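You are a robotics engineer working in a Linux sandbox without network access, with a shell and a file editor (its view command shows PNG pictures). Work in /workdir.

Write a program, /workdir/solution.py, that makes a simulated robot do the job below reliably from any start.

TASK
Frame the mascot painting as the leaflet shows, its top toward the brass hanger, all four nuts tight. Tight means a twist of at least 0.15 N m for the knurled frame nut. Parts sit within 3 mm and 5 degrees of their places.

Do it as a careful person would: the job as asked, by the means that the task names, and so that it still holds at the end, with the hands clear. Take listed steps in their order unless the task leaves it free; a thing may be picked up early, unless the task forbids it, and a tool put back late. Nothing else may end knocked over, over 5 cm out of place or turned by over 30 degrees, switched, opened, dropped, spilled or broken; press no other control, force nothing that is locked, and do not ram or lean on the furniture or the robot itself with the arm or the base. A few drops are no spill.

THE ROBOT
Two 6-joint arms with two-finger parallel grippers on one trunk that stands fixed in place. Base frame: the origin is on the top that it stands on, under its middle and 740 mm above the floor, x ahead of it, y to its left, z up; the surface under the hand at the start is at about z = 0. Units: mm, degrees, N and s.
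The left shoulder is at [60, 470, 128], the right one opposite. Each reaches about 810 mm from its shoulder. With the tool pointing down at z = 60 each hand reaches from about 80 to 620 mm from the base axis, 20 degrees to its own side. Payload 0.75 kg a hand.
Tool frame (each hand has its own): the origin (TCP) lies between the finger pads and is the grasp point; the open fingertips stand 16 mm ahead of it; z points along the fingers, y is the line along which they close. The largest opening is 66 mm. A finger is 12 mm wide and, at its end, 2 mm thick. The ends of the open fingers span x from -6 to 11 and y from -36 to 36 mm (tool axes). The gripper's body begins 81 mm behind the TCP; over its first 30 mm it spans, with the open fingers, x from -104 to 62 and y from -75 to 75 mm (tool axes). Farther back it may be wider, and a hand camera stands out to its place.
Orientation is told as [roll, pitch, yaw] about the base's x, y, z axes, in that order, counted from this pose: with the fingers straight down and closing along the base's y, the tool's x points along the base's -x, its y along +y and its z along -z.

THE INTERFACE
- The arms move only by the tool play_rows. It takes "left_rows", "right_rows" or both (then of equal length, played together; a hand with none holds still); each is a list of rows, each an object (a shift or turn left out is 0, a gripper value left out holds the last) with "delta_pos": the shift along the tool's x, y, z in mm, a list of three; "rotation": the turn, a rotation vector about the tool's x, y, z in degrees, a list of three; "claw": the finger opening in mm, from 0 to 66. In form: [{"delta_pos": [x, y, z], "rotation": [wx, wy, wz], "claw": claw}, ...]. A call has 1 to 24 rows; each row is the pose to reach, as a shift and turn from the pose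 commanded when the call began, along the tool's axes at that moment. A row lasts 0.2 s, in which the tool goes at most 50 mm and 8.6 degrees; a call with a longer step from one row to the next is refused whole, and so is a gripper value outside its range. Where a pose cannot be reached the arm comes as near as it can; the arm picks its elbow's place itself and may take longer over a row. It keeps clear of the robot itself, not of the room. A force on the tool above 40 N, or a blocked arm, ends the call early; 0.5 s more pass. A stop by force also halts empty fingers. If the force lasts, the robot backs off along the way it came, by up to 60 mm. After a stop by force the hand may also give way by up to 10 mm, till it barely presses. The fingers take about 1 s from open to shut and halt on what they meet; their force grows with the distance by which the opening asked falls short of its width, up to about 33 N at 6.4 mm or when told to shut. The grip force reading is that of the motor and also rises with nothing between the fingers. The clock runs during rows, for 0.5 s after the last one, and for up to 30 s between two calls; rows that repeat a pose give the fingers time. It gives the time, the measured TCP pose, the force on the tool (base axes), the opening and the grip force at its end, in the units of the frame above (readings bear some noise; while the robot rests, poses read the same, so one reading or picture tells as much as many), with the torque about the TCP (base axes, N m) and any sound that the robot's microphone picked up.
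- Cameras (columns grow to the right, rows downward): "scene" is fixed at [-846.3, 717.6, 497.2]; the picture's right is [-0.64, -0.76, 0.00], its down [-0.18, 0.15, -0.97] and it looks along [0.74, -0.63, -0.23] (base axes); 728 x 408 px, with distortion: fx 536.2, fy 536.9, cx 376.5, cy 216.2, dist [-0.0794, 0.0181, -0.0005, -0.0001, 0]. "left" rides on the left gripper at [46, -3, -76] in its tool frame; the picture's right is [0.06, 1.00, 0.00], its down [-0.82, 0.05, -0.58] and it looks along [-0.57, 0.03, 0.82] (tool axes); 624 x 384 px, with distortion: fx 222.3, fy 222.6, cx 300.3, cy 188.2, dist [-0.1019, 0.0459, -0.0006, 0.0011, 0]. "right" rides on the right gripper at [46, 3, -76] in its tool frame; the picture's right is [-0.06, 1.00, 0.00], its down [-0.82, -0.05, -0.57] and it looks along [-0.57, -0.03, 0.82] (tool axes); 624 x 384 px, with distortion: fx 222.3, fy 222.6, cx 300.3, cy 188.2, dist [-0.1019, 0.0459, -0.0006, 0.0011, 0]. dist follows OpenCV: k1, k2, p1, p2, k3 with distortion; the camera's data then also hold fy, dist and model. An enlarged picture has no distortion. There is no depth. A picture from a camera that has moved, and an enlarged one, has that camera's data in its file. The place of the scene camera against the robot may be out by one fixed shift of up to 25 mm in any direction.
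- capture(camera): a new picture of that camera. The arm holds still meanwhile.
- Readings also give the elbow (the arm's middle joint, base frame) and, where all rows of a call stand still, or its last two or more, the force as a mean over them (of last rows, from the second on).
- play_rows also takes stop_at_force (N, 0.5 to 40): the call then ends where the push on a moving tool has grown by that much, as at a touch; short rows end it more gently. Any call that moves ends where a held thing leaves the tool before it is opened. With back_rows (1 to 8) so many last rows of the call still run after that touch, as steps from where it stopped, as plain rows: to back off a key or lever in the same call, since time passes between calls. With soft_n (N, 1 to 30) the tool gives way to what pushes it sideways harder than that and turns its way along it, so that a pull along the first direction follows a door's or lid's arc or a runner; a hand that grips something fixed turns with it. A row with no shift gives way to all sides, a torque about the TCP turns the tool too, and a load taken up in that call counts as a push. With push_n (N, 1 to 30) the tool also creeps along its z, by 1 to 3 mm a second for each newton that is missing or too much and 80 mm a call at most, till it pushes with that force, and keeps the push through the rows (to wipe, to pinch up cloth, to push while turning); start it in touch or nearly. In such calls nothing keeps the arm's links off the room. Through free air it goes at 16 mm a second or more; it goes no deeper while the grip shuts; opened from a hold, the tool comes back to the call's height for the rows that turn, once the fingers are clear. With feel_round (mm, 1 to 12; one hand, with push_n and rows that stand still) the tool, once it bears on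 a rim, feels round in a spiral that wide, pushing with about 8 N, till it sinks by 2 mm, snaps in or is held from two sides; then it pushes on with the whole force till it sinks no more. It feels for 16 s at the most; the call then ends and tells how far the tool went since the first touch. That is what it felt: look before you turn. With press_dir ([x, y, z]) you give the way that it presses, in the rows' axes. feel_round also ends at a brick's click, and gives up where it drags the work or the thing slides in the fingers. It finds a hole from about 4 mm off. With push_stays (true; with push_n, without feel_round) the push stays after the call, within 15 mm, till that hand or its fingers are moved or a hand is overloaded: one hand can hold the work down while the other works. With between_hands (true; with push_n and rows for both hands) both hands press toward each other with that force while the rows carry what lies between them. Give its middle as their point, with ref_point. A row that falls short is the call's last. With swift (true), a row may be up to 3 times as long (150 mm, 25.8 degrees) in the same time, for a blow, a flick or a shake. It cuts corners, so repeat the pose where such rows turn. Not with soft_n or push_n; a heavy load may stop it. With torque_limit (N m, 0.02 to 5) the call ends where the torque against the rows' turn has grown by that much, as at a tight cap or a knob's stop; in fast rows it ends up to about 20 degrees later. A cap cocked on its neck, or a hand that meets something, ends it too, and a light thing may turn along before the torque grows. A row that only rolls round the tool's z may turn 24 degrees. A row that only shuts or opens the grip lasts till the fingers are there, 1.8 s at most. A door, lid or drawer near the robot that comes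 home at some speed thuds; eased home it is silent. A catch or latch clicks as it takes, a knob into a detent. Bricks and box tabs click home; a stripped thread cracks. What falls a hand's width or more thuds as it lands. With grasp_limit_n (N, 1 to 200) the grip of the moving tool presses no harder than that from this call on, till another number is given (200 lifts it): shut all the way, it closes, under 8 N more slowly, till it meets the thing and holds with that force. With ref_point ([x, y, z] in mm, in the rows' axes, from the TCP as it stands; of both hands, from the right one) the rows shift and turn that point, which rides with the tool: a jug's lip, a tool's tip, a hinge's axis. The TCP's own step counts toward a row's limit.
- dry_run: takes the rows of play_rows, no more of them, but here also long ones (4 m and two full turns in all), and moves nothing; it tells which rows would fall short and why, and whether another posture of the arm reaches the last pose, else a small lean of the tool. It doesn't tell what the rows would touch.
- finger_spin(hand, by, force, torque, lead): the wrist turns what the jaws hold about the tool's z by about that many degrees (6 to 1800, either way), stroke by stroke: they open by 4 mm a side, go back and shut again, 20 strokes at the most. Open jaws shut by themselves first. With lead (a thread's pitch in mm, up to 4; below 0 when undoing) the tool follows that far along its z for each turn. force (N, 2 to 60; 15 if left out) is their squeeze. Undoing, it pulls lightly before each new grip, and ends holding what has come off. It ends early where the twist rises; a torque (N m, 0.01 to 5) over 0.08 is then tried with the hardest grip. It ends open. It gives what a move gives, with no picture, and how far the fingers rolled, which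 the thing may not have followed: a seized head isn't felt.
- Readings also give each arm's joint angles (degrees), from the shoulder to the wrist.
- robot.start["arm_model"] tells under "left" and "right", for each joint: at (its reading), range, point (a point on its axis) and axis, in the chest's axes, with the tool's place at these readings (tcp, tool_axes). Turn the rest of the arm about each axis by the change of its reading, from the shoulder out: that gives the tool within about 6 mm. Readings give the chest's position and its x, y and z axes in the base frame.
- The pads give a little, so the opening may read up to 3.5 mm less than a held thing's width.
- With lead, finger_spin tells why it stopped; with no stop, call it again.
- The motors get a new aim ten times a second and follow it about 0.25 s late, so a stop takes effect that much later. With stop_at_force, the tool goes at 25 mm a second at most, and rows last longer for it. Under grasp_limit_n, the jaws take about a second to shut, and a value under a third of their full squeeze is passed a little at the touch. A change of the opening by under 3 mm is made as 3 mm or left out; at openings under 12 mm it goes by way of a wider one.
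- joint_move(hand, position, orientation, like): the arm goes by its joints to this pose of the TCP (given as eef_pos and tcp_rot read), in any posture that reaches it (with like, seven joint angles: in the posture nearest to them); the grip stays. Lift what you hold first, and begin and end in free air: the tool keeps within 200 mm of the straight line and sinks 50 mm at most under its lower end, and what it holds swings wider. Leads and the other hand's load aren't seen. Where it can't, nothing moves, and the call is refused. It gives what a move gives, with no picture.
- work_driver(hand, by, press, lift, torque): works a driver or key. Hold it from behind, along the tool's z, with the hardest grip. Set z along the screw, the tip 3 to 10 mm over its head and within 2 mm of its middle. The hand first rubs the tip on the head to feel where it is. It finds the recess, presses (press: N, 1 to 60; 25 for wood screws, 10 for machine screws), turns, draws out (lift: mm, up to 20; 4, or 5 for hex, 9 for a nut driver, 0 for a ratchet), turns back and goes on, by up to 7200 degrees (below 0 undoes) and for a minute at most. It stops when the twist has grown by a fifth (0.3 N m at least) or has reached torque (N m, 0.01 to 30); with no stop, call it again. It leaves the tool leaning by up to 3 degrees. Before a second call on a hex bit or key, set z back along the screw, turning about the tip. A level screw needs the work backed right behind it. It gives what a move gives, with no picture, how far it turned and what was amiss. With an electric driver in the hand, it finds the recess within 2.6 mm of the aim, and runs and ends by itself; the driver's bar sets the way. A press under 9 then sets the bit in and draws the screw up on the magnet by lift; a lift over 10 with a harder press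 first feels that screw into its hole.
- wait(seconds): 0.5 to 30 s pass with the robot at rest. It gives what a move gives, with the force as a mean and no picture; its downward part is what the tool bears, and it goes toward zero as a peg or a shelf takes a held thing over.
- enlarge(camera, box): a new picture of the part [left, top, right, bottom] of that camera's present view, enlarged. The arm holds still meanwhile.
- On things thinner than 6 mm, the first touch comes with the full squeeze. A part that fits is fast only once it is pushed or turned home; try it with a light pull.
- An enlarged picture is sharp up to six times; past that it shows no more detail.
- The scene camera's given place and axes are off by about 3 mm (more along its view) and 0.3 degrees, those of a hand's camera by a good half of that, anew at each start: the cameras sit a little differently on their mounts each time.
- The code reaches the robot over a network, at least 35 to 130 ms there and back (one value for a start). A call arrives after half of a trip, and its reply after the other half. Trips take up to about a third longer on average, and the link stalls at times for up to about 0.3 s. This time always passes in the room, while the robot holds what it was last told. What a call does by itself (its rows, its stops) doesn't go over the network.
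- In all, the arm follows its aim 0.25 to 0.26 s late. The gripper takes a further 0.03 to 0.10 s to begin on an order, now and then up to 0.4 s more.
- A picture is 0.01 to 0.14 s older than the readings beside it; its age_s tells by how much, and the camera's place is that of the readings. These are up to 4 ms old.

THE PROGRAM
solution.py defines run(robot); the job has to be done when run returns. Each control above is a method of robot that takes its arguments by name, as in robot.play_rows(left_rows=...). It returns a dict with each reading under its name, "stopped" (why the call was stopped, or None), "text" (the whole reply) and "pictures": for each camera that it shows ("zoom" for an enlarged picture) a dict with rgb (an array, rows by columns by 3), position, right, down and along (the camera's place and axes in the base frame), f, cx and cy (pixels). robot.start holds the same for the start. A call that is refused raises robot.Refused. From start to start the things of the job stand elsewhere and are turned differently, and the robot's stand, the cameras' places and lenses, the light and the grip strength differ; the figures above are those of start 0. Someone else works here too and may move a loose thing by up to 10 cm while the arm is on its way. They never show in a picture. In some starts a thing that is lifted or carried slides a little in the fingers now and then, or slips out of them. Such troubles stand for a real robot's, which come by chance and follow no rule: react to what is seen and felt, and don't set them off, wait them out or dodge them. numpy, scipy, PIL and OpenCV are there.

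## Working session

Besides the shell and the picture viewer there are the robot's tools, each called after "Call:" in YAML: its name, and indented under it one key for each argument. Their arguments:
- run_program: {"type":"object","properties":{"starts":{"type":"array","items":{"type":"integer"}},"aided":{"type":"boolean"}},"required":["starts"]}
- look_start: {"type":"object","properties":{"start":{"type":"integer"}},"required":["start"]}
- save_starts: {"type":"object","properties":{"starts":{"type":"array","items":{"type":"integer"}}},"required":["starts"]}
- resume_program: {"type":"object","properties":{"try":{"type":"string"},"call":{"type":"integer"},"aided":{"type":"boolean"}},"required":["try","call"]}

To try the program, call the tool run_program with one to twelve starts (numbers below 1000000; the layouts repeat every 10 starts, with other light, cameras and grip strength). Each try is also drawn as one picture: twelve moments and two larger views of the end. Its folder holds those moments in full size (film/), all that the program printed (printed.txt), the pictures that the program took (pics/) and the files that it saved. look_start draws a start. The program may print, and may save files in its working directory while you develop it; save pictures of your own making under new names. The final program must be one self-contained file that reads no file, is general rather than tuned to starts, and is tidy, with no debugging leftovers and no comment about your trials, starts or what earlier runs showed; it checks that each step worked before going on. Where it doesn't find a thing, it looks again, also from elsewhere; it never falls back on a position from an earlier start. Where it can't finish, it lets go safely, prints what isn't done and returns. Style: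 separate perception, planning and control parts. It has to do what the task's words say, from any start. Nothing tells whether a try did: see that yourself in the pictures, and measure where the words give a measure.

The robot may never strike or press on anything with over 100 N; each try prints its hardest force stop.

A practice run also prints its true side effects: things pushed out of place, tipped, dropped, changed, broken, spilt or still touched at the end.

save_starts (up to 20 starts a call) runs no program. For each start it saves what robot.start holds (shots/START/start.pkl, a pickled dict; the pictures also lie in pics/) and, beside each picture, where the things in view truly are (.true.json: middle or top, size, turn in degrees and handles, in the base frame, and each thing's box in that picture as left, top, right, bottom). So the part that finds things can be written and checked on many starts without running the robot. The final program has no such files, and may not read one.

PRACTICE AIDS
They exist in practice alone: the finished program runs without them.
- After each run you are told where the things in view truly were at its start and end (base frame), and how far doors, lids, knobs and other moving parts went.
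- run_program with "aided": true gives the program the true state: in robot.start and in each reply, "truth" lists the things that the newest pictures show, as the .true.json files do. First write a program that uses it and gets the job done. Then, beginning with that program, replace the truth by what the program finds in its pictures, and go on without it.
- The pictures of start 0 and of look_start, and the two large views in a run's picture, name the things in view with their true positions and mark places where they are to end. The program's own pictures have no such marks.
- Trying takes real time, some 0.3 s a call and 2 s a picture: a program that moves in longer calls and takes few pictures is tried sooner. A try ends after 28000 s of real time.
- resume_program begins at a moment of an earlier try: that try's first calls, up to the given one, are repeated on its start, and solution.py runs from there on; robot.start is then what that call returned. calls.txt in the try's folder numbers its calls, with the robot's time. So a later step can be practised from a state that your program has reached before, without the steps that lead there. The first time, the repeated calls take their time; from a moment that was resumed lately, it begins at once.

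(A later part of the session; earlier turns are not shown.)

View /workdir/pics/m.png

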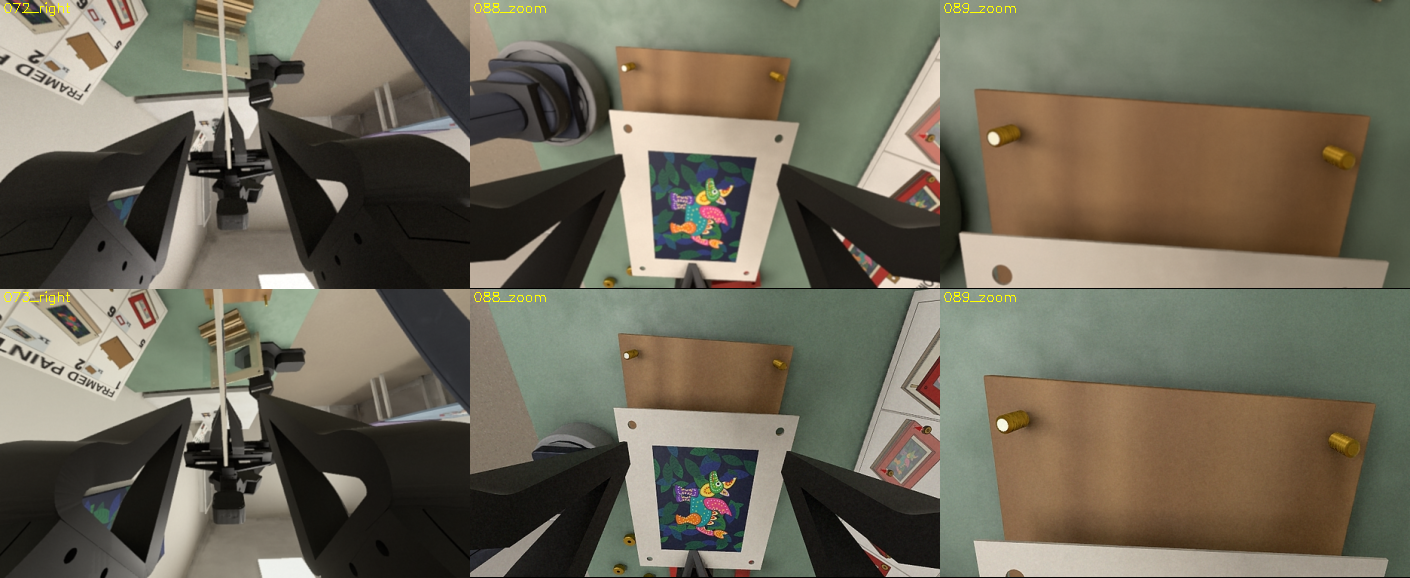

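```bash
cd /workdir && wc -l src/*.py dev/*.py && cat src/a_geometry.py src/b_kinematics.py src/c_parts.py
```

```text
  111 src/a_geometry.py
  100 src/b_kinematics.py
   46 src/c_parts.py
  333 src/d_vision.py
  236 src/e_find.py
  139 src/f_plan.py
  167 src/g_control.py
  168 src/i_job.py
   61 dev/harness.py
   13 dev/x1.py
   25 dev/x2.py
   25 dev/x3.py
   19 dev/x4.py
   23 dev/x5.py
    7 dev/x6.py
 1473 total
"""Frames the mascot painting: painting, mount, pane and frame go over the four studs of the back
panel in the leaflet's order, and the four knurled nuts are screwed down on them.

Units are mm, degrees, N and s. A pose is a 4 x 4 matrix in the base frame.
"""
import cv2
import numpy as np
from scipy.ndimage import gaussian_filter1d
from scipy.optimize import least_squares
from scipy.spatial.transform import Rotation

# ======================================================================================
# Geometry
# ======================================================================================

X_AXIS, Y_AXIS, UP = np.eye(3)
TOOL_DOWN = np.diag([-1.0, 1.0, -1.0])


class Failure(Exception):
    """A step of the job can't be done."""


def unit(v):
    v = np.asarray(v, float)
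    return v / np.maximum(np.linalg.norm(v, axis=-1, keepdims=True), 1e-12)


def turn(vector):
    """Rotation matrix of a rotation vector."""
    return cv2.Rodrigues(np.radians(np.asarray(vector, float)))[0]


def turn_of(matrix):
    """Rotation vector of a rotation matrix or a pose."""
    return Rotation.from_matrix(matrix[:3, :3]).as_rotvec(degrees=True)


def pose(place=(0, 0, 0), rotation=None):
    result = np.eye(4)
    result[:3, 3] = place
    if rotation is not None:
        result[:3, :3] = rotation
    return result


def flat_pose(place, yaw):
    return pose(place, turn([0, 0, yaw]))


def yaw_of(frame):
    return np.degrees(np.arctan2(frame[1, 0], frame[0, 0]))


def angle_between(a, b):
    return np.degrees(np.arccos(np.clip(unit(a) @ unit(b), -1, 1)))


def inverse(frame):
    return pose(-frame[:3, :3].T @ frame[:3, 3], frame[:3, :3].T)


def carry(frame, points):
    """Points given in a frame, in the frame's parent."""
    return np.asarray(points, float) @ frame[:3, :3].T + frame[:3, 3]


def shifted(frame, shift):
    """The pose moved along the base's axes."""
    return pose(frame[:3, 3] + shift, frame[:3, :3])


def step(six):
    """Pose made of a shift and a rotation vector."""
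    return pose(six[:3], turn(six[3:]))


def step_between(first, second):
    """Shift and rotation vector from one pose to another, in the axes of the first."""
    change = inverse(first) @ second
    return np.r_[change[:3, 3], turn_of(change)]


def tool_pose(place, pointing, side):
    """Tool at a place, its z along `pointing` and its x (the camera's side) toward `side`."""
    z = unit(pointing)
    y = unit(np.cross(z, side))
    return pose(place, np.stack([np.cross(y, z), y, z], 1))


def down_pose(place, yaw=0.0, pitch=0.0):
    return pose(place, turn([0, 0, yaw]) @ turn([0, pitch, 0]) @ TOOL_DOWN)


def rectangle(half, z=0.0):
    return np.array([[-half[0], -half[1], z], [half[0], -half[1], z],
                     [half[0], half[1], z], [-half[0], half[1], z]], float)


def box(half, low, high):
    return np.vstack([rectangle(half, low), rectangle(half, high)])


def lattice(xs, ys, zs):
    return np.stack(np.meshgrid(xs, ys, zs), -1).reshape(-1, 3).astype(float)


def around(point, radius):
    return point + radius * np.vstack([np.eye(3), -np.eye(3)])


# ======================================================================================
# Arm model
# ======================================================================================

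JOINTS = [0, 1, 3, 4, 5, 6]
# Spread of what calibration finds: joint offsets, give of joints 2 to 5 under weight
# (degrees per N m) and the camera's shift and turn on its mount.
ERROR_SPREAD = np.r_[1.5, 1.5, 1.5, 3, 3, 2, 0.2, 0.3, 0.5, 0.5, 1.2, 1.2, 1.5, 0.25, 0.25, 0.25]
ERROR_MEAN = np.zeros(16)
JOINT_PLAY = np.array([0.06, 0.04, 0.04, 0.1, 0.1, 0.1])


class ArmModel:
    """Kinematics of one arm: as its motors read it, and as calibration says that it truly is."""

    def __init__(self, start, side):
        model = start["arm_model"][side]
        chest = pose(start["chest position"], Rotation.from_matrix(np.transpose(start["chest axes"])).as_matrix())
        axes = Rotation.from_matrix(np.transpose(model["tool_axes"])).as_matrix()
        self.rest = np.array(model["at"])[JOINTS]
        self.limits = np.array(model["range"])[JOINTS]
        self.points = carry(chest, np.array(model["point"])[JOINTS])
        self.axes = unit(np.array(model["axis"])[JOINTS]) @ chest[:3, :3].T
        self.tool = chest @ pose(model["tcp"], axes)
        picture = start["pictures"][side]
        self.read_mount = inverse(self.tool) @ camera_pose(picture)
        self.lens = {"matrix": np.array([[picture["f"], 0, picture["cx"]], [0, picture.get("fy", picture["f"]), picture["cy"]], [0, 0, 1]]),
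                     "dist": np.array(picture.get("dist", np.zeros(5)), float), "size": np.array(picture["rgb"].shape[1::-1])}
        self.errors = np.zeros(len(ERROR_SPREAD))

    def chain(self, joints):
        """The tool's pose, and a point on each joint's axis with the axis' direction."""
        frame, points, axes = np.eye(4), np.empty((6, 3)), np.empty((6, 3))
        for i in range(6):
            points[i] = frame[:3, :3] @ self.points[i] + frame[:3, 3]
            axes[i] = frame[:3, :3] @ self.axes[i]
            rotation = turn(self.axes[i] * (joints[i] - self.rest[i]))
            frame = frame @ pose(self.points[i] - rotation @ self.points[i], rotation)
        return frame @ self.tool, points, axes

    def read_pose(self, joints):
        return self.chain(joints)[0]

    def solve(self, goal, near):
        """Joint angles near the given ones that put the tool at the goal, or None."""
        joints = np.array(near, float)
        for _ in range(50):
            tool, points, axes = self.chain(joints)
            miss = np.r_[goal[:3, 3] - tool[:3, 3], 3 * turn_of(goal[:3, :3] @ tool[:3, :3].T)]
            if np.abs(miss).max() < 2e-3:
                return joints
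            slope = np.vstack([np.radians(np.cross(axes, tool[:3, 3] - points)).T, 3 * axes.T])
            change = np.linalg.solve(slope.T @ slope + 1e-3 * np.eye(6), slope.T @ miss)
            joints += change * min(1.0, 15 / np.abs(change).max())
        return None

    def refine(self, tool, joints):
        """Joint angles to a finer step than they are read, from the tool's pose."""
        fine = self.solve(tool, joints)
        return joints if fine is None or np.abs(fine - joints).max() > 1.5 else fine

    def weight_torques(self, joints):
        """Rough torque of the arm's own weight on joints 2 to 5."""
        tool, points, axes = self.chain(joints)
        weights = [(points[2], 7.0, 2), (points[3], 6.0, 3), (carry(tool, [0, 0, -110]), 8.0, 5)]
        return np.array([sum(axes[j] @ np.cross(at - points[j], -force * UP)
                             for at, force, beyond in weights if j < beyond) for j in range(1, 5)]) / 1000

    def joint_errors(self, joints, errors=None, torques=None):
        errors = self.errors if errors is None else errors
        torques = self.weight_torques(joints) if torques is None else torques
        return errors[:6] + np.r_[0, errors[6:10] * torques, 0]

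    def true_pose(self, joints, errors=None, torques=None):
        return self.read_pose(joints + self.joint_errors(joints, errors, torques))

    def slope(self, joints, point):
        """How far a point of the tool goes for a degree of each joint."""
        tool, points, axes = self.chain(joints + self.joint_errors(joints))
        return np.radians(np.cross(axes, carry(tool, point) - points)).T

    def mount(self, errors=None):
        """The camera's pose in the tool's frame."""
        return self.read_mount @ step((self.errors if errors is None else errors)[10:])

    def joints_for(self, goal, near):
        """The readings at which the tool is truly at the goal, or None if it can't be."""
        true = self.solve(goal, near)
        if true is None:
            return None
        joints = true - self.joint_errors(true - self.errors[:6])
        inside = (joints > self.limits[:, 0] + 1) & (joints < self.limits[:, 1] - 1)
        return joints if inside.all() else None


def camera_pose(picture):
    axes = np.stack([picture["right"], picture["down"], picture["along"]], 1)
    return pose(picture["position"], Rotation.from_matrix(axes).as_matrix())


# ======================================================================================
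# The parts
# ======================================================================================
# A part's frame has its origin in its middle, x toward its top, y to its left, z out of its face.

HALF = np.array([80.0, 100.0])
HOLES = rectangle((66.0, 86.0))
HOLE_RADIUS, STUD_RADIUS = 4.0, 3.0
PANEL_MIDDLE, PANEL_TOP, STUD_TOP = 44.0, 48.0, 81.0
RISER_HALF = (71.0, 91.0)
NUT_RADIUS, NUT_HEIGHT, NUT_BORE = 10.6, 13.0, 3.25
STAND_HALF, STAND_FLOOR, STAND_TOP = 70.0, 6.0, 26.0
SLOTS = (-48.0, 0.0, 48.0)
RAIL_FROM, RAIL_TO = 2.2, 10.2


class Plate:
    """A flat part: its thickness, its colour class, and half the size of its window or picture."""

    def __init__(self, name, thickness, colour, window=None, picture=None):
        self.name, self.thickness, self.colour = name, thickness, colour
        self.window, self.picture = window, picture


PANEL = Plate("back panel", 8.0, "panel")
PAINTING = Plate("painting", 3.0, "pale", picture=(49.5, 67.0))
MOUNT = Plate("mount", 2.0, "pale", window=(44.0, 60.0))
PANE = Plate("pane", 3.0, None)
FRAME = Plate("frame", 12.0, "red", window=(52.0, 72.0))
SHEETS = (PAINTING, MOUNT, PANE)
LAYERS = SHEETS + (FRAME,)


def seat_height(part):
    """Height of a layer's underside in the finished stack."""
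    return PANEL_TOP + sum(layer.thickness for layer in LAYERS[:LAYERS.index(part)])


STACK_TOP = seat_height(FRAME) + FRAME.thickness


def in_slot(slot):
    """Pose of a sheet in the stand, whose x runs along the slots."""
    return tool_pose([0, slot, STAND_FLOOR + HALF[0]], -Y_AXIS, UP)
```

```bash
cd /workdir && cat src/d_vision.py
```

```text
# ======================================================================================
# Perception: pictures and model fitting
# ======================================================================================

TABLE_HUE = np.array([-0.13, -0.16])
# Convex pieces of one finger in the tool frame, y counted from its pad, with some room to spare.
FINGER_PIECES = (
    [(-9, -2, 19), (10, -2, 19), (10, 5, 19), (-9, 5, 19), (17, -2, -30), (17, 24, -30), (-22, -1, -62), (-22, 20, -62)],
    [(19, 6, -29), (19, 48, -29), (26, 6, -45), (26, 48, -45), (22, 2, -70), (22, 48, -70),
     (-22, -1, -62), (-40, 48, -80), (-40, -1, -80)])


class View:
    """One picture, freed of distortion, with the pose of the camera that took it."""

    def __init__(self, picture, camera, hue=TABLE_HUE, mount=None, opening=0.0):
        self.camera, self.hue = camera, hue
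        self.focal = np.array([picture["f"], picture.get("fy", picture["f"])], float)
        self.centre = np.array([picture["cx"], picture["cy"]], float)
        self.rgb = np.asarray(picture["rgb"], np.float32)
        self.clear = np.ones(self.rgb.shape[:2], np.uint8)
        if np.any(picture.get("dist", 0)):
            self._straighten(np.asarray(picture["dist"], float))
        self.size = np.array(self.rgb.shape[1::-1])
        self.clear = cv2.erode(self.clear, np.ones((5, 5), np.uint8), borderValue=0)
        if mount is not None:
            for piece in FINGER_PIECES:
                for side in (1, -1):
                    self.hide(carry(camera @ inverse(mount), (np.array(piece) + [0, opening / 2, 0]) * [1, side, 1]))
        self._classes = {}

    def _straighten(self, dist, border=20):
        def matrix():
            return np.array([[self.focal[0], 0, self.centre[0]], [0, self.focal[1], self.centre[1]], [0, 0, 1]])
        before = matrix()
        self.centre = self.centre + border
        size = (self.rgb.shape[1] + 2 * border, self.rgb.shape[0] + 2 * border)
        maps = cv2.initUndistortRectifyMap(before, dist, None, matrix(), size, cv2.CV_32FC1)
        self.rgb = np.maximum(cv2.remap(self.rgb, *maps, cv2.INTER_CUBIC, borderMode=cv2.BORDER_REPLICATE), 0)
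        self.clear = cv2.remap(self.clear, *maps, cv2.INTER_NEAREST)

    @property
    def eye(self):
        return self.camera[:3, 3]

    def depth(self, points):
        return (np.asarray(points, float) - self.eye) @ self.camera[:3, 2]

    def project(self, points):
        local = (np.asarray(points, float) - self.eye) @ self.camera[:3, :3]
        return local[..., :2] / np.maximum(local[..., 2:], 3.0) * self.focal + self.centre

    def on_level(self, pixels, height):
        """Where the rays of pixels meet a level plane."""
        flat = (np.asarray(pixels, float) - self.centre) / self.focal
        rays = np.concatenate([flat, np.ones(flat.shape[:-1] + (1,))], -1) @ self.camera[:3, :3].T
        return self.eye + rays * (height - self.eye[2]) / np.minimum(rays[..., 2:], -1e-3)

    def hide(self, corners):
        """Leaves out the part of the picture that a convex body covers."""
        hull = cv2.convexHull(np.clip(self.project(corners), -2e4, 2e4).astype(np.int32))
        cv2.fillConvexPoly(self.clear, hull, 0)

    def shows(self, points):
        return read_pixels(self.clear, self.project(points), cv2.INTER_NEAREST) > 0

    def hues(self):
        """Red and blue against green on a log scale, counted from the table's colour."""
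        logs = np.log(cv2.GaussianBlur(self.rgb, (0, 0), 0.8) + 4)
        return logs[..., 0] - logs[..., 1] - self.hue[0], logs[..., 2] - logs[..., 1] - self.hue[1]

    def mask(self, name):
        """1 where the picture has the named colour class, else 0."""
        if not self._classes:
            red, blue = self.hues()
            light = self.rgb.max(2)
            wood = (blue < -0.07) & (blue > 0.1 - 1.3 * red) & (light > 30)
            classes = {
                "panel": wood & (red > 0.33) & (red < 0.9),
                "wood": wood & (red > 0.22) & (red < 0.9),
                "red": (red > 0.8) & (blue > -0.45) & (light > 45),
                "brass": (red > 0.1) & (red < 0.7) & (blue < -0.12 - 0.9 * red) & (light > 45),
                "pale": (red > 0.08) & (red < 0.36) & (blue > -0.12) & (blue < 0.22) & (light > 85),
                "table": (np.abs(red + 0.02) < 0.08) & (np.abs(blue) < 0.09) & (light > 50) & (self.rgb[..., 0] < 228),
                "glare": (self.rgb[..., 0] > 228) & (red > 0.06) & (blue < 0.16),
                "dark": light < 70}
            self._classes = {key: value.astype(np.float32) for key, value in classes.items()}
        return self._classes[name]

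    def share(self, name, points):
        """The part of the points in sight that have the named colour; nan if none is in sight."""
        seen = self.shows(points)
        return read_pixels(self.mask(name), self.project(points))[seen].mean() if seen.any() else np.nan


def read_pixels(image, pixels, how=cv2.INTER_LINEAR):
    pixels = np.clip(pixels, -3e4, 3e4).astype(np.float32)
    shape = pixels.shape[:-1]
    grid = pixels.reshape(shape[0], -1, 2)
    return cv2.remap(image, grid[..., 0], grid[..., 1], how).reshape(shape + image.shape[2:])


def table_hue(view):
    """The colour of the table top as this camera renders it."""
    hues = np.stack(view.hues(), -1)[(view.rgb[..., 1] > 70) & (view.clear > 0)]
    middle = np.zeros(2)
    for radius in (0.1, 0.08, 0.06, 0.05):
        near = np.linalg.norm(hues - middle, axis=1) < radius
        if near.sum() > 500:
            middle = np.median(hues[near], 0)
    return view.hue + middle


class Edges:
    """Short pieces of a model's edges: middles, directions, outward normals and lengths."""

    def __init__(self, middle, along, out, length):
        self.middle, self.along, self.out, self.length = middle, along, out, length

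    def __add__(self, other):
        return Edges(*(np.concatenate(pair) for pair in zip(self.arrays(), other.arrays())))

    def __radd__(self, _):
        return self

    def arrays(self):
        return self.middle, self.along, self.out, self.length

    def only(self, keep):
        return Edges(*(array[keep] for array in self.arrays()))

    def moved(self, shift):
        return Edges(self.middle + shift, self.along, self.out, self.length)

    def carried(self, frame):
        return Edges(carry(frame, self.middle), self.along @ frame[:3, :3].T, self.out @ frame[:3, :3].T, self.length)

    def flipped(self):
        return Edges(self.middle, self.along, -self.out, self.length)

    def facing(self, eye):
        return np.sum((eye - self.middle) * self.out, 1) > 0


def line_edges(first, last, out, spacing=8.0):
    first, last = np.asarray(first, float), np.asarray(last, float)
    length = np.linalg.norm(last - first)
    count = max(1, int(round(length / spacing)))
    middle = first + (last - first) * ((np.arange(count) + 0.5) / count)[:, None]
    return Edges(middle, np.tile(unit(last - first), (count, 1)), np.tile(out, (count, 1)).astype(float),
                 np.full(count, length / count))


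def rectangle_edges(half, spacing=8.0):
    corners = rectangle(half)
    return sum(line_edges(a, b, np.cross(unit(b - a), UP), spacing) for a, b in zip(corners, np.roll(corners, -1, 0)))


def circle(radius, count):
    angles = (np.arange(count) + 0.5) * 2 * np.pi / count
    return radius * np.stack([np.cos(angles), np.sin(angles), np.zeros(count)], 1)


def circle_edges(centre, radius, count):
    out = circle(1.0, count)
    return Edges(centre + radius * out, np.cross(UP, out), out, np.full(count, min(0.4, 6.3 / count) * radius))


def outline(contour, thickness, eye):
    """Of a flat body's two rims, everywhere the one that is seen against the background."""
    upper = thickness / 2 * np.sign(eye[2])
    return contour.moved(np.where(contour.facing(eye), -upper, upper)[:, None] * UP)


def near_rim(contour, thickness, eye):
    return contour.moved(thickness / 2 * np.sign(eye[2]) * UP)


def flank_edges(foot, height, radius, eye, spacing=4.0):
    """The two sides of an upright cylinder as seen from the eye."""
    side = unit(np.cross(UP, eye - foot))
    return sum(line_edges(foot + radius * out, foot + radius * out + height * UP, out, spacing) for out in (side, -side))


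def find_edges(view, frame, edges, colour, reach, faint):
    """Searches across each edge piece, up to `reach` mm, for the border of a colour class, or for
    any change of colour. Gives the pieces found, their pixels, their normals and their weights."""
    middle = carry(frame, edges.middle)
    at = view.project(middle)
    half = view.project(middle + edges.along @ frame[:3, :3].T * edges.length[:, None] / 2) - at
    normal = unit(half[:, ::-1] * [1, -1])
    normal *= np.where(np.sum((view.project(middle + edges.out @ frame[:3, :3].T) - at) * normal, 1) < 0, -1, 1)[:, None]
    span = np.clip(reach * view.focal[0] / np.maximum(view.depth(middle), 30), 1.8, 60)
    pitch = 0.5 if span.max() < 16 else 1.0
    offsets = np.arange(-span.max() - 3, span.max() + 3, pitch)
    line = at[:, None] + offsets[None, :, None] * normal[:, None]
    band = line[:, :, None] + np.linspace(-0.85, 0.85, 7)[None, None, :, None] * half[:, None, None]
    profile = read_pixels(view.rgb if colour is None else view.mask(colour), band).mean(2)
    slope = gaussian_filter1d(profile, 1.5, axis=1, order=1) / pitch
    strength = np.linalg.norm(slope, axis=2) / faint if colour is None else -slope / 0.06
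    free = read_pixels(view.clear, line, cv2.INTER_NEAREST) > 0
    peak = np.zeros_like(free)
    peak[:, 1:-1] = (strength[:, 1:-1] >= strength[:, :-2]) & (strength[:, 1:-1] > strength[:, 2:])
    peak &= free & (strength > 1) & (np.abs(offsets) <= span[:, None])
    merit = np.where(peak, np.sqrt(np.abs(strength)) * np.exp(-0.7 * (offsets / span[:, None]) ** 2), 0)
    in_sight = view.shows(middle) & (view.depth(middle) > 30)
    rows = np.flatnonzero((merit.max(1) > 0) & in_sight)
    best = merit[rows].argmax(1)
    before, top, after = (strength[rows, best + k] for k in (-1, 0, 1))
    offset = offsets[best] + pitch * 0.5 * (before - after) / np.minimum(before - 2 * top + after, -1e-6)
    weight = np.clip(top / 2.5, 0, 1) / np.maximum(span[rows] / 4, 0.45)
    return edges.middle[rows], at[rows] + offset[:, None] * normal[rows], normal[rows] * weight[:, None], in_sight.sum()


class Fit:
    """A fitted pose, its information matrix, and how many edge pieces were in sight and matched."""

    def __init__(self, frame, information, in_sight, matched):
        self.frame, self.information, self.in_sight, self.matched = frame, information, in_sight, matched
        self.quality = matched / max(in_sight, 1)


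def fit_edges(views, model, guess, spread, reaches, begin=None, faint=2.5):
    """Moves a model from its guessed pose onto the edges in the views.

    model(eye) lists (edges, colour class) as seen from a point in the model's frame; `spread` is
    how far the guess may be off along and about the model's axes."""
    frame = guess if begin is None else begin
    firmness = 1 / np.asarray(spread, float) ** 2
    result = Fit(frame, np.zeros((6, 6)), 0, 0)
    for reach in reaches:
        found = [(view,) + find_edges(view, frame, edges, colour, reach, faint) for view in views
                 for edges, colour in model(carry(inverse(frame), view.eye)) if len(edges.middle)]
        if sum(len(item[1]) for item in found) < 4:
            return Fit(frame, np.zeros((6, 6)), sum(item[4] for item in found), 0)

        def misses(trial):
            return np.concatenate([np.sum((view.project(carry(trial, points)) - pixels) * normals, 1)
                                   for view, points, pixels, normals, _ in found])

        miss = misses(frame)
        slope = np.stack([(misses(frame @ step(0.01 * axis)) - miss) / 0.01 for axis in np.eye(6)], 1)
        off, change = step_between(guess, frame), np.zeros(6)
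        for softness in (3.0, 2.0, 1.5, 1.0, 1.0, 1.0):
            weight = 1 / (1 + ((miss + slope @ change) / softness) ** 2) ** 2
            information = slope.T @ (slope * weight[:, None])
            change = -np.linalg.solve(information + np.diag(firmness), slope.T @ (weight * miss) + firmness * off)
        frame = frame @ step(change)
        result = Fit(frame, information, sum(item[4] for item in found), int(np.sum(np.abs(misses(frame)) < 1.5)))
    return result


def top_map(views, colour, height, low, high, cell):
    """The colour class as seen from above on a level plane: 1 for it, -1 against, 0 if unseen."""
    x, y = np.meshgrid(np.arange(low[0], high[0], cell), np.arange(low[1], high[1], cell), indexing="ij")
    points = np.stack([x, y, np.full(x.shape, height)], -1)
    result, best = np.zeros(x.shape, np.float32), np.zeros(x.shape)
    for view in views:
        steep = unit(view.eye - points)[..., 2] * view.shows(points) * (view.depth(points) > 30)
        result = np.where(steep > best, 2 * read_pixels(view.mask(colour), view.project(points)) - 1, result)
        best = np.maximum(best, steep)
    return result.astype(np.float32)


def search_flat(views, colour, height, half, window=None, low=(-200, -650), high=(620, 550), yaws=range(-90, 90, 5)):
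    """The best place of a level rectangle or ring of one colour, with a score up to 1."""
    cell = 4.0
    seen = top_map(views, colour, height, low, high, cell)
    radius = int((np.hypot(*half) + 12) / cell)
    x, y = cell * np.mgrid[-radius:radius + 1, -radius:radius + 1]
    best = (-np.inf, None)
    for yaw in yaws:
        local = np.abs(np.stack([x, y], -1) @ turn([0, 0, yaw])[:2, :2])
        body = (local < half).all(-1) & ~(local < (window or 0)).all(-1)
        around = (local < np.add(half, 14)).all(-1) & ~body
        template = (0.7 * body / body.sum() - 0.3 * around / around.sum()).astype(np.float32)
        _, score, _, (column, row) = cv2.minMaxLoc(cv2.matchTemplate(seen, template, cv2.TM_CCORR))
        if score > best[0]:
            best = (score, flat_pose([low[0] + (row + radius) * cell, low[1] + (column + radius) * cell, height], yaw))
    return best


def search_standing(views, samples, centre, reach, yaws):
    """The best place and turn of a thing that stands on the table, with a score up to 1.

    `samples` lists (points of the thing, what each colour class counts there)."""
    votes = [(view, points, sum(worth * view.mask(name) for name, worth in colours.items()) * view.clear)
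             for view in views for points, colours in samples]
    offsets = np.arange(-reach, reach + 1, 10.0)
    trials = np.stack(np.meshgrid(centre[0] + offsets, centre[1] + offsets, yaws), -1).reshape(-1, 3)
    nearby = np.stack(np.meshgrid(*[np.arange(-2.0, 3)] * 3), -1).reshape(-1, 3)
    for blur in (4.0, 2.0, 1.0):
        turns = Rotation.from_euler("z", trials[:, 2:], degrees=True).as_matrix().astype(np.float32)
        places = (trials * [1, 1, 0])[:, None]
        scores = np.zeros(len(trials))
        for view, points, image in votes:
            image = cv2.GaussianBlur(image, (0, 0), blur)
            for part in np.array_split(np.arange(len(trials)), len(trials) // 8000 + 1):
                scores[part] += read_pixels(image, view.project(points @ turns[part].transpose(0, 2, 1) + places[part])).mean(1)
        best = trials[np.argsort(-scores)[:5]]
        trials = (best[:, None] + nearby * [blur, blur, blur / 2]).reshape(-1, 3)
    return scores.max() / len(votes), flat_pose(best[0] * [1, 1, 0], best[0, 2])


def search_rectangles(view, frame, halves, reach, swing):
    """Slides and turns rectangles about one middle in the plane of a frame, onto edges however faint.
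    Gives the part of their length that lies on an edge, and the pose."""
    size = np.max(halves, axis=0).astype(int) + reach + 12
    grid = np.stack(np.meshgrid(np.arange(-size[0], size[0] + 1), np.arange(-size[1], size[1] + 1), 0, indexing="ij"), -1)[:, :, 0]
    smooth = cv2.GaussianBlur(view.rgb, (0, 0), max(0.5, 0.6 * view.focal[0] / view.depth(frame[:3, 3])))
    best = (-np.inf, frame)
    for yaw in np.arange(-swing, swing + 0.1, 1.0):
        turned = frame @ flat_pose([0, 0, 0], yaw)
        pixels = view.project(carry(turned, grid))
        image = read_pixels(smooth, pixels)
        seen = cv2.erode(read_pixels(view.clear, pixels, cv2.INTER_NEAREST), np.ones((5, 5), np.uint8)) > 0
        score = 0
        for order in ((0, 1), (1, 0)):
            rise = np.linalg.norm(np.gradient(cv2.blur(image.transpose(order + (2,)), (15, 1)), axis=0), axis=2)
            crest = rise - cv2.morphologyEx(rise, cv2.MORPH_OPEN, np.ones((7, 1), np.uint8))
            edge = np.where(seen.transpose(order), np.clip(crest - 0.5, 0, 1), 0.3).astype(np.float32)
            edge = cv2.blur(cv2.dilate(edge, np.ones((3, 1), np.uint8)), (1, 3))
            row, column = size[list(order)]
            for half in halves:
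                across, along = np.round(half).astype(int)[list(order)]
                sums = cv2.boxFilter(edge, -1, (2 * along + 1, 1), normalize=False)
                for line in (row - across, row + across):
                    score = score + sums[line - reach:line + reach + 1, column - reach:column + reach + 1].transpose(order)
        if score.max() > best[0]:
            best = (score.max(), turned @ pose(np.r_[np.subtract(np.unravel_index(score.argmax(), score.shape), reach), 0]))
    return best[0] / (4 * np.sum(halves)), best[1]
```

```bash
cd /workdir && cat src/e_find.py
```

```text
# ======================================================================================
# Perception: the things of the job
# ======================================================================================

def panel_outline(eye):
    return [(outline(rectangle_edges(HALF), PANEL.thickness, eye), "panel")]


def stud_edges(eye, lowest):
    """The studs above a height, in the panel's frame."""
    edges = 0
    for hole in HOLES:
        rim = circle_edges(hole + (STUD_TOP - 1 - PANEL_MIDDLE) * UP, STUD_RADIUS, 12)
        edges += rim.only(~rim.facing(eye))
        edges += flank_edges(hole + (lowest + 1 - PANEL_MIDDLE) * UP, STUD_TOP - lowest - 2, STUD_RADIUS, eye)
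    return edges


def bare_panel(eye):
    return [(near_rim(rectangle_edges(HALF), PANEL.thickness, eye) + stud_edges(eye, PANEL_TOP), None)]


def aim_at_panel(view, panel):
    """The panel's pose swung about the camera to where the picture shows it; for a camera whose
    direction is some degrees off."""
    rim = panel_outline(carry(inverse(panel), view.eye))[0][0]
    inner = view.project(carry(panel, np.vstack([rim.middle - 7 * rim.out, rectangle_edges(HALF / 2).middle])))
    outer = view.project(carry(panel, rim.middle + 7 * rim.out))
    pixels = np.vstack([inner, outer])
    signs = np.r_[np.ones(len(inner)), -np.ones(len(outer))]
    votes = (2 * view.mask("panel") - 1) * view.clear
    rays = np.c_[(pixels - view.centre) / view.focal, np.ones(len(pixels))]
    swings = np.stack(np.meshgrid(np.arange(-9, 9.1, 0.75), np.arange(-9, 9.1, 0.75), [-6, -3, 0, 3, 6]), -1).reshape(-1, 3)
    swung = np.einsum("kij,nj->kni", Rotation.from_rotvec(swings, degrees=True).as_matrix(), rays)
    scores = read_pixels(votes, swung[..., :2] / np.maximum(swung[..., 2:], 0.05) * view.focal + view.centre) @ signs
    return view.camera @ pose(rotation=turn(swings[scores.argmax()])) @ inverse(view.camera) @ panel


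def sight_bare_panel(view, panel):
    """Fits the bare panel in a view whose camera pose may be known only roughly."""
    loose = [25, 25, 25, 6, 6, 6]
    rough = fit_edges([view], panel_outline, aim_at_panel(view, panel), loose, (20, 14, 10, 6))
    fits = [fit_edges([view], bare_panel, guess, loose, (5, 4, 3, 2, 1.5, 1.5)) for guess in (rough.frame, panel)]
    return max(fits, key=lambda fit: fit.matched)


def calibrate(sightings, panel):
    """Finds the errors of the arms and the panel's pose that make all sightings of the panel agree.

    A sighting is (arm model, joints, the panel in the camera's frame, information matrix).
    Sets the errors in the models; gives the panel's pose and each sighting's disagreement."""
    models = list(dict.fromkeys(sighting[0] for sighting in sightings))
    count = len(ERROR_SPREAD)
    prepared = []
    for model, joints, seen, information in sightings:
        # Play in the joints, as it shows at the panel, is added to each sighting's own uncertainty.
        base = inverse(model.read_pose(joints) @ model.read_mount)
        play = np.stack([step_between(seen, base @ model.read_pose(joints + wobble) @ model.read_mount @ seen)
                         for wobble in np.diag(JOINT_PLAY)], 1)
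        spread = 2 * np.linalg.inv(information + 1e-4 * np.eye(6)) + play @ play.T + np.diag([0.1] * 3 + [0.003] * 3)
        prepared.append((models.index(model), joints, model.weight_torques(joints), seen,
                         np.linalg.cholesky(np.linalg.inv(spread)).T))

    def panel_at(values):
        return flat_pose([values[0], values[1], PANEL_MIDDLE], values[2])

    def disagreements(values):
        rows = []
        for index, joints, torques, seen, weight in prepared:
            model, errors = models[index], values[3 + index * count:3 + (index + 1) * count]
            rows.append(weight @ step_between(panel_at(values), model.true_pose(joints, errors, torques) @ model.mount(errors) @ seen))
        return np.array(rows)

    values = np.concatenate([[panel[0, 3], panel[1, 3], yaw_of(panel)]] + [model.errors for model in models])
    trust = np.ones((len(prepared), 1))
    for _ in range(3):
        values = least_squares(lambda v: np.r_[(trust * disagreements(v)).ravel(),
                                               (v[3:].reshape(-1, count) - ERROR_MEAN).ravel() / np.tile(ERROR_SPREAD, len(models))],
                               values, method="lm", xtol=1e-4, ftol=1e-3).x
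        sizes = np.linalg.norm(disagreements(values), axis=1)
        trust = 1 / np.sqrt(1 + (sizes[:, None] / 5) ** 4)
    for index, model in enumerate(models):
        model.errors = values[3 + index * count:3 + (index + 1) * count]
    return panel_at(values), sizes


def hide_panel(view, panel, top=PANEL_TOP):
    """Leaves the panel, with its hanger and what is on it, out of a view."""
    view.hide(carry(panel, np.vstack([box(HALF + 2, -6, top - PANEL_MIDDLE + 1), rectangle(RISER_HALF, -PANEL_MIDDLE)])))
    view.hide(carry(panel, box((20, 20), -4, 4) + (HALF[0] + 14) * X_AXIS))
    for hole in HOLES:
        view.hide(carry(panel, hole + box((6, 6), 0, STUD_TOP - PANEL_MIDDLE + 2)))


def search_stand(views, opaque, centre, reach, yaws):
    """Rough pose of the stand, with pale sheets in the given slots."""
    samples = [(lattice(np.linspace(-62, 62, 5), np.linspace(-62, 62, 7), 14), {"wood": 1, "table": -1}),
               (rectangle_edges((84, 84), 24).middle + 14 * UP, {"wood": -1, "table": 0.5, "pale": 0.5})]
    border = rectangle_edges(HALF - 6, 24).middle
    for slot in opaque:
        samples.append((carry(in_slot(slot), border[border[:, 0] > -40]), {"pale": 1, "table": -1}))
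    return search_standing(views, samples, centre, reach, yaws)


def standing_sheet(part, eye):
    """The top edge and the upper part of both ends of a sheet, in its own frame."""
    rim = rectangle_edges(HALF, 10)
    top, ends = rim.only(rim.out[:, 0] > 0.5), rim.only((np.abs(rim.out[:, 1]) > 0.5) & (rim.middle[:, 0] > -50))
    edges = top.moved(part.thickness / 2 * UP) + top.moved(-part.thickness / 2 * UP)
    for sign in (-1, 1):
        corner = np.array([HALF[0], sign * HALF[1], 0])
        edges += line_edges(corner - 0.8 * UP, corner + 0.8 * UP, sign * Y_AXIS, 0.8)
    return edges + outline(ends, part.thickness, eye) if abs(eye[2]) > 15 else edges


def fit_stand(view, guess, sheets):
    """Fits the stand's rails and the pale sheets in it; `sheets` tells the slot of each sheet."""
    opaque = {part: slot for part, slot in sheets.items() if part.colour}
    rail = rectangle_edges((STAND_HALF, (RAIL_TO - RAIL_FROM) / 2), 12)
    rails = sum(rail.moved([0, slot + side * (RAIL_FROM + RAIL_TO) / 2, STAND_TOP]) for slot in SLOTS for side in (-1, 1))
    base = rectangle_edges((STAND_HALF, STAND_HALF), 7)
    base = base.only(np.abs(base.middle[:, 1:2] - SLOTS).min(1) > RAIL_TO + 4)

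    def unhidden(edges, eye):
        for slot in opaque.values():
            level = edges.middle + (eye - edges.middle) * (STAND_FLOOR + 2 * HALF[0] - STAND_TOP) / (eye[2] - STAND_TOP)
            edges = edges.only((level[:, 1] - slot) * np.sign(edges.middle[:, 1] - slot) > 5)
        return edges

    def sheet_edges(eye):
        return [(standing_sheet(part, carry(inverse(in_slot(slot)), eye)).carried(in_slot(slot + 2)), None)
                for part, slot in opaque.items()]

    def rough(eye):
        ends = rails.only(np.abs(rails.out[:, 0]) > 0.5)
        return [(unhidden(ends + outline(base, STAND_FLOOR, eye).moved(STAND_FLOOR / 2 * UP), eye), None)] + sheet_edges(eye)

    def fine(eye):
        return rough(eye) + [(unhidden(rails.only(np.abs(rails.out[:, 1]) > 0.5), eye), None)]

    spread = [20, 20, 0.5, 0.1, 0.1, 8]
    begin = fit_edges([view], rough, guess, spread, (12, 8, 5, 4)).frame
    return fit_edges([view], fine, guess, spread, (3, 2.5, 2), begin)


def fit_standing_sheet(view, part, guess):
    return fit_edges([view], lambda eye: [(standing_sheet(part, eye), None)], guess, [0.7, 5, 3, 1, 0.3, 0.1], (6, 4, 2, 1.5))


def plate_model(part, holes=True):
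    """Edge model of a layer that is seen from its face."""
    def model(eye):
        contour = rectangle_edges(HALF, 10)
        if part.window:
            contour += rectangle_edges(part.window, 10).flipped()
        if holes:
            contour += sum(circle_edges(hole, HOLE_RADIUS, 10) for hole in HOLES).flipped()
        edges = outline(contour, part.thickness, eye) if part.thickness < 4 else near_rim(contour, part.thickness, eye)
        if part.picture:
            edges += near_rim(rectangle_edges(part.picture, 10), part.thickness, eye)
        return [(edges, None)]
    return model


def stack_model(top):
    """Edge model of the studs and of the uppermost opaque part on them, in the panel's frame."""
    level = PANEL_TOP if top is PANEL else seat_height(top) + top.thickness
    height = (level - top.thickness / 2 - PANEL_MIDDLE) * UP

    def model(eye):
        rims = sum(rectangle_edges(half) for half in (HALF, top.window, top.picture) if half is not None)
        return [(near_rim(rims, top.thickness, eye - height).moved(height) + stud_edges(eye, level), None)]
    return model


def fit_stack(view, guess, top, reach=12, swing=6):
    """Fits the panel by what lies uppermost on it."""
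    level = PANEL_TOP if top is PANEL else seat_height(top) + top.thickness
    face = pose((level - PANEL_MIDDLE) * UP)
    halves = [half for half in (HALF, top.window, top.picture) if half is not None]
    begin = search_rectangles(view, guess @ face, halves, reach, swing)[1] @ inverse(face)
    return fit_edges([view], stack_model(top), begin, [3, 3, 2, 0.5, 0.5, 1], (3, 2, 1.5, 1))


def fit_studs(views, guess, level):
    """Fits the panel by its studs alone, since the layers have a millimetre of play on them."""
    return fit_edges(views, lambda eye: [(stud_edges(eye, level), None)], guess, [0.7, 0.7, 0.1, 0.02, 0.02, 0.3], (1.8, 1.2, 0.8))


def fit_layer(view, part, guess, reach, swing):
    """Fits a layer that is seen from its face, and is off its guessed pose mostly within its own plane."""
    face = pose(part.thickness / 2 * UP)
    halves = [half for half in (HALF, part.window, part.picture) if half is not None]
    begin = search_rectangles(view, guess @ face, halves, reach, swing)[1] @ inverse(face)
    spread, faint = [2, 2, 2, 1.5, 1, 1], 2.5 if part.colour else 0.8
    rough = fit_edges([view], plate_model(part, holes=False), begin, spread, (3, 2, 1.5), faint=faint)
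    return fit_edges([view], plate_model(part), begin, spread, (1.2, 0.8), rough.frame, faint)


def frame_outline(eye):
    return [(outline(rectangle_edges(HALF) + rectangle_edges(FRAME.window).flipped(), FRAME.thickness, eye), "red")]


def find_frame(views):
    """The red frame where it lies on the table, or None."""
    score, guess = search_flat(views, "red", FRAME.thickness / 2, HALF, FRAME.window)
    fit = fit_edges(views, frame_outline, guess, [10, 10, 0.5, 0.05, 0.05, 5], (10, 6, 4, 3))
    return fit.frame if score > 0.4 else None


def find_nuts(views, height=0.0, low=(-140, -560), high=(480, 60)):
    """Places of nuts that stand on a level, the likeliest first."""
    cell, radius = 2.0, 12
    brass, glare, pale, table = (np.maximum(top_map(views, name, height + 9, low, high, cell), 0)
                                 for name in ("brass", "glare", "pale", "table"))
    distance = cell * np.hypot(*np.mgrid[-radius:radius + 1, -radius:radius + 1])

    def mean(image, where):
        return cv2.filter2D(image, -1, (where / where.sum()).astype(np.float32))

    disc, ring = distance < 11, (distance > 17) & (distance < 24)
    shiny = np.maximum(brass, glare)
    score = (mean(shiny, disc) - mean(np.maximum(shiny, pale), ring)) * np.minimum(mean(table, ring) / 0.3, 1)
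    found = []
    while score.max() > 0.25:
        row, column = np.unravel_index(score.argmax(), score.shape)
        found.append(np.array([low[0] + row * cell, low[1] + column * cell, height + NUT_HEIGHT / 2]))
        cv2.circle(score, (int(column), int(row)), 10, -1, -1)
    return found


def nut_model(eye):
    knurl = outline(circle_edges(np.zeros(3), NUT_RADIUS, 24), 8.8, eye).moved(1.1 * UP)
    return [(knurl + circle_edges(NUT_HEIGHT / 2 * UP, NUT_BORE, 12), None)]
```

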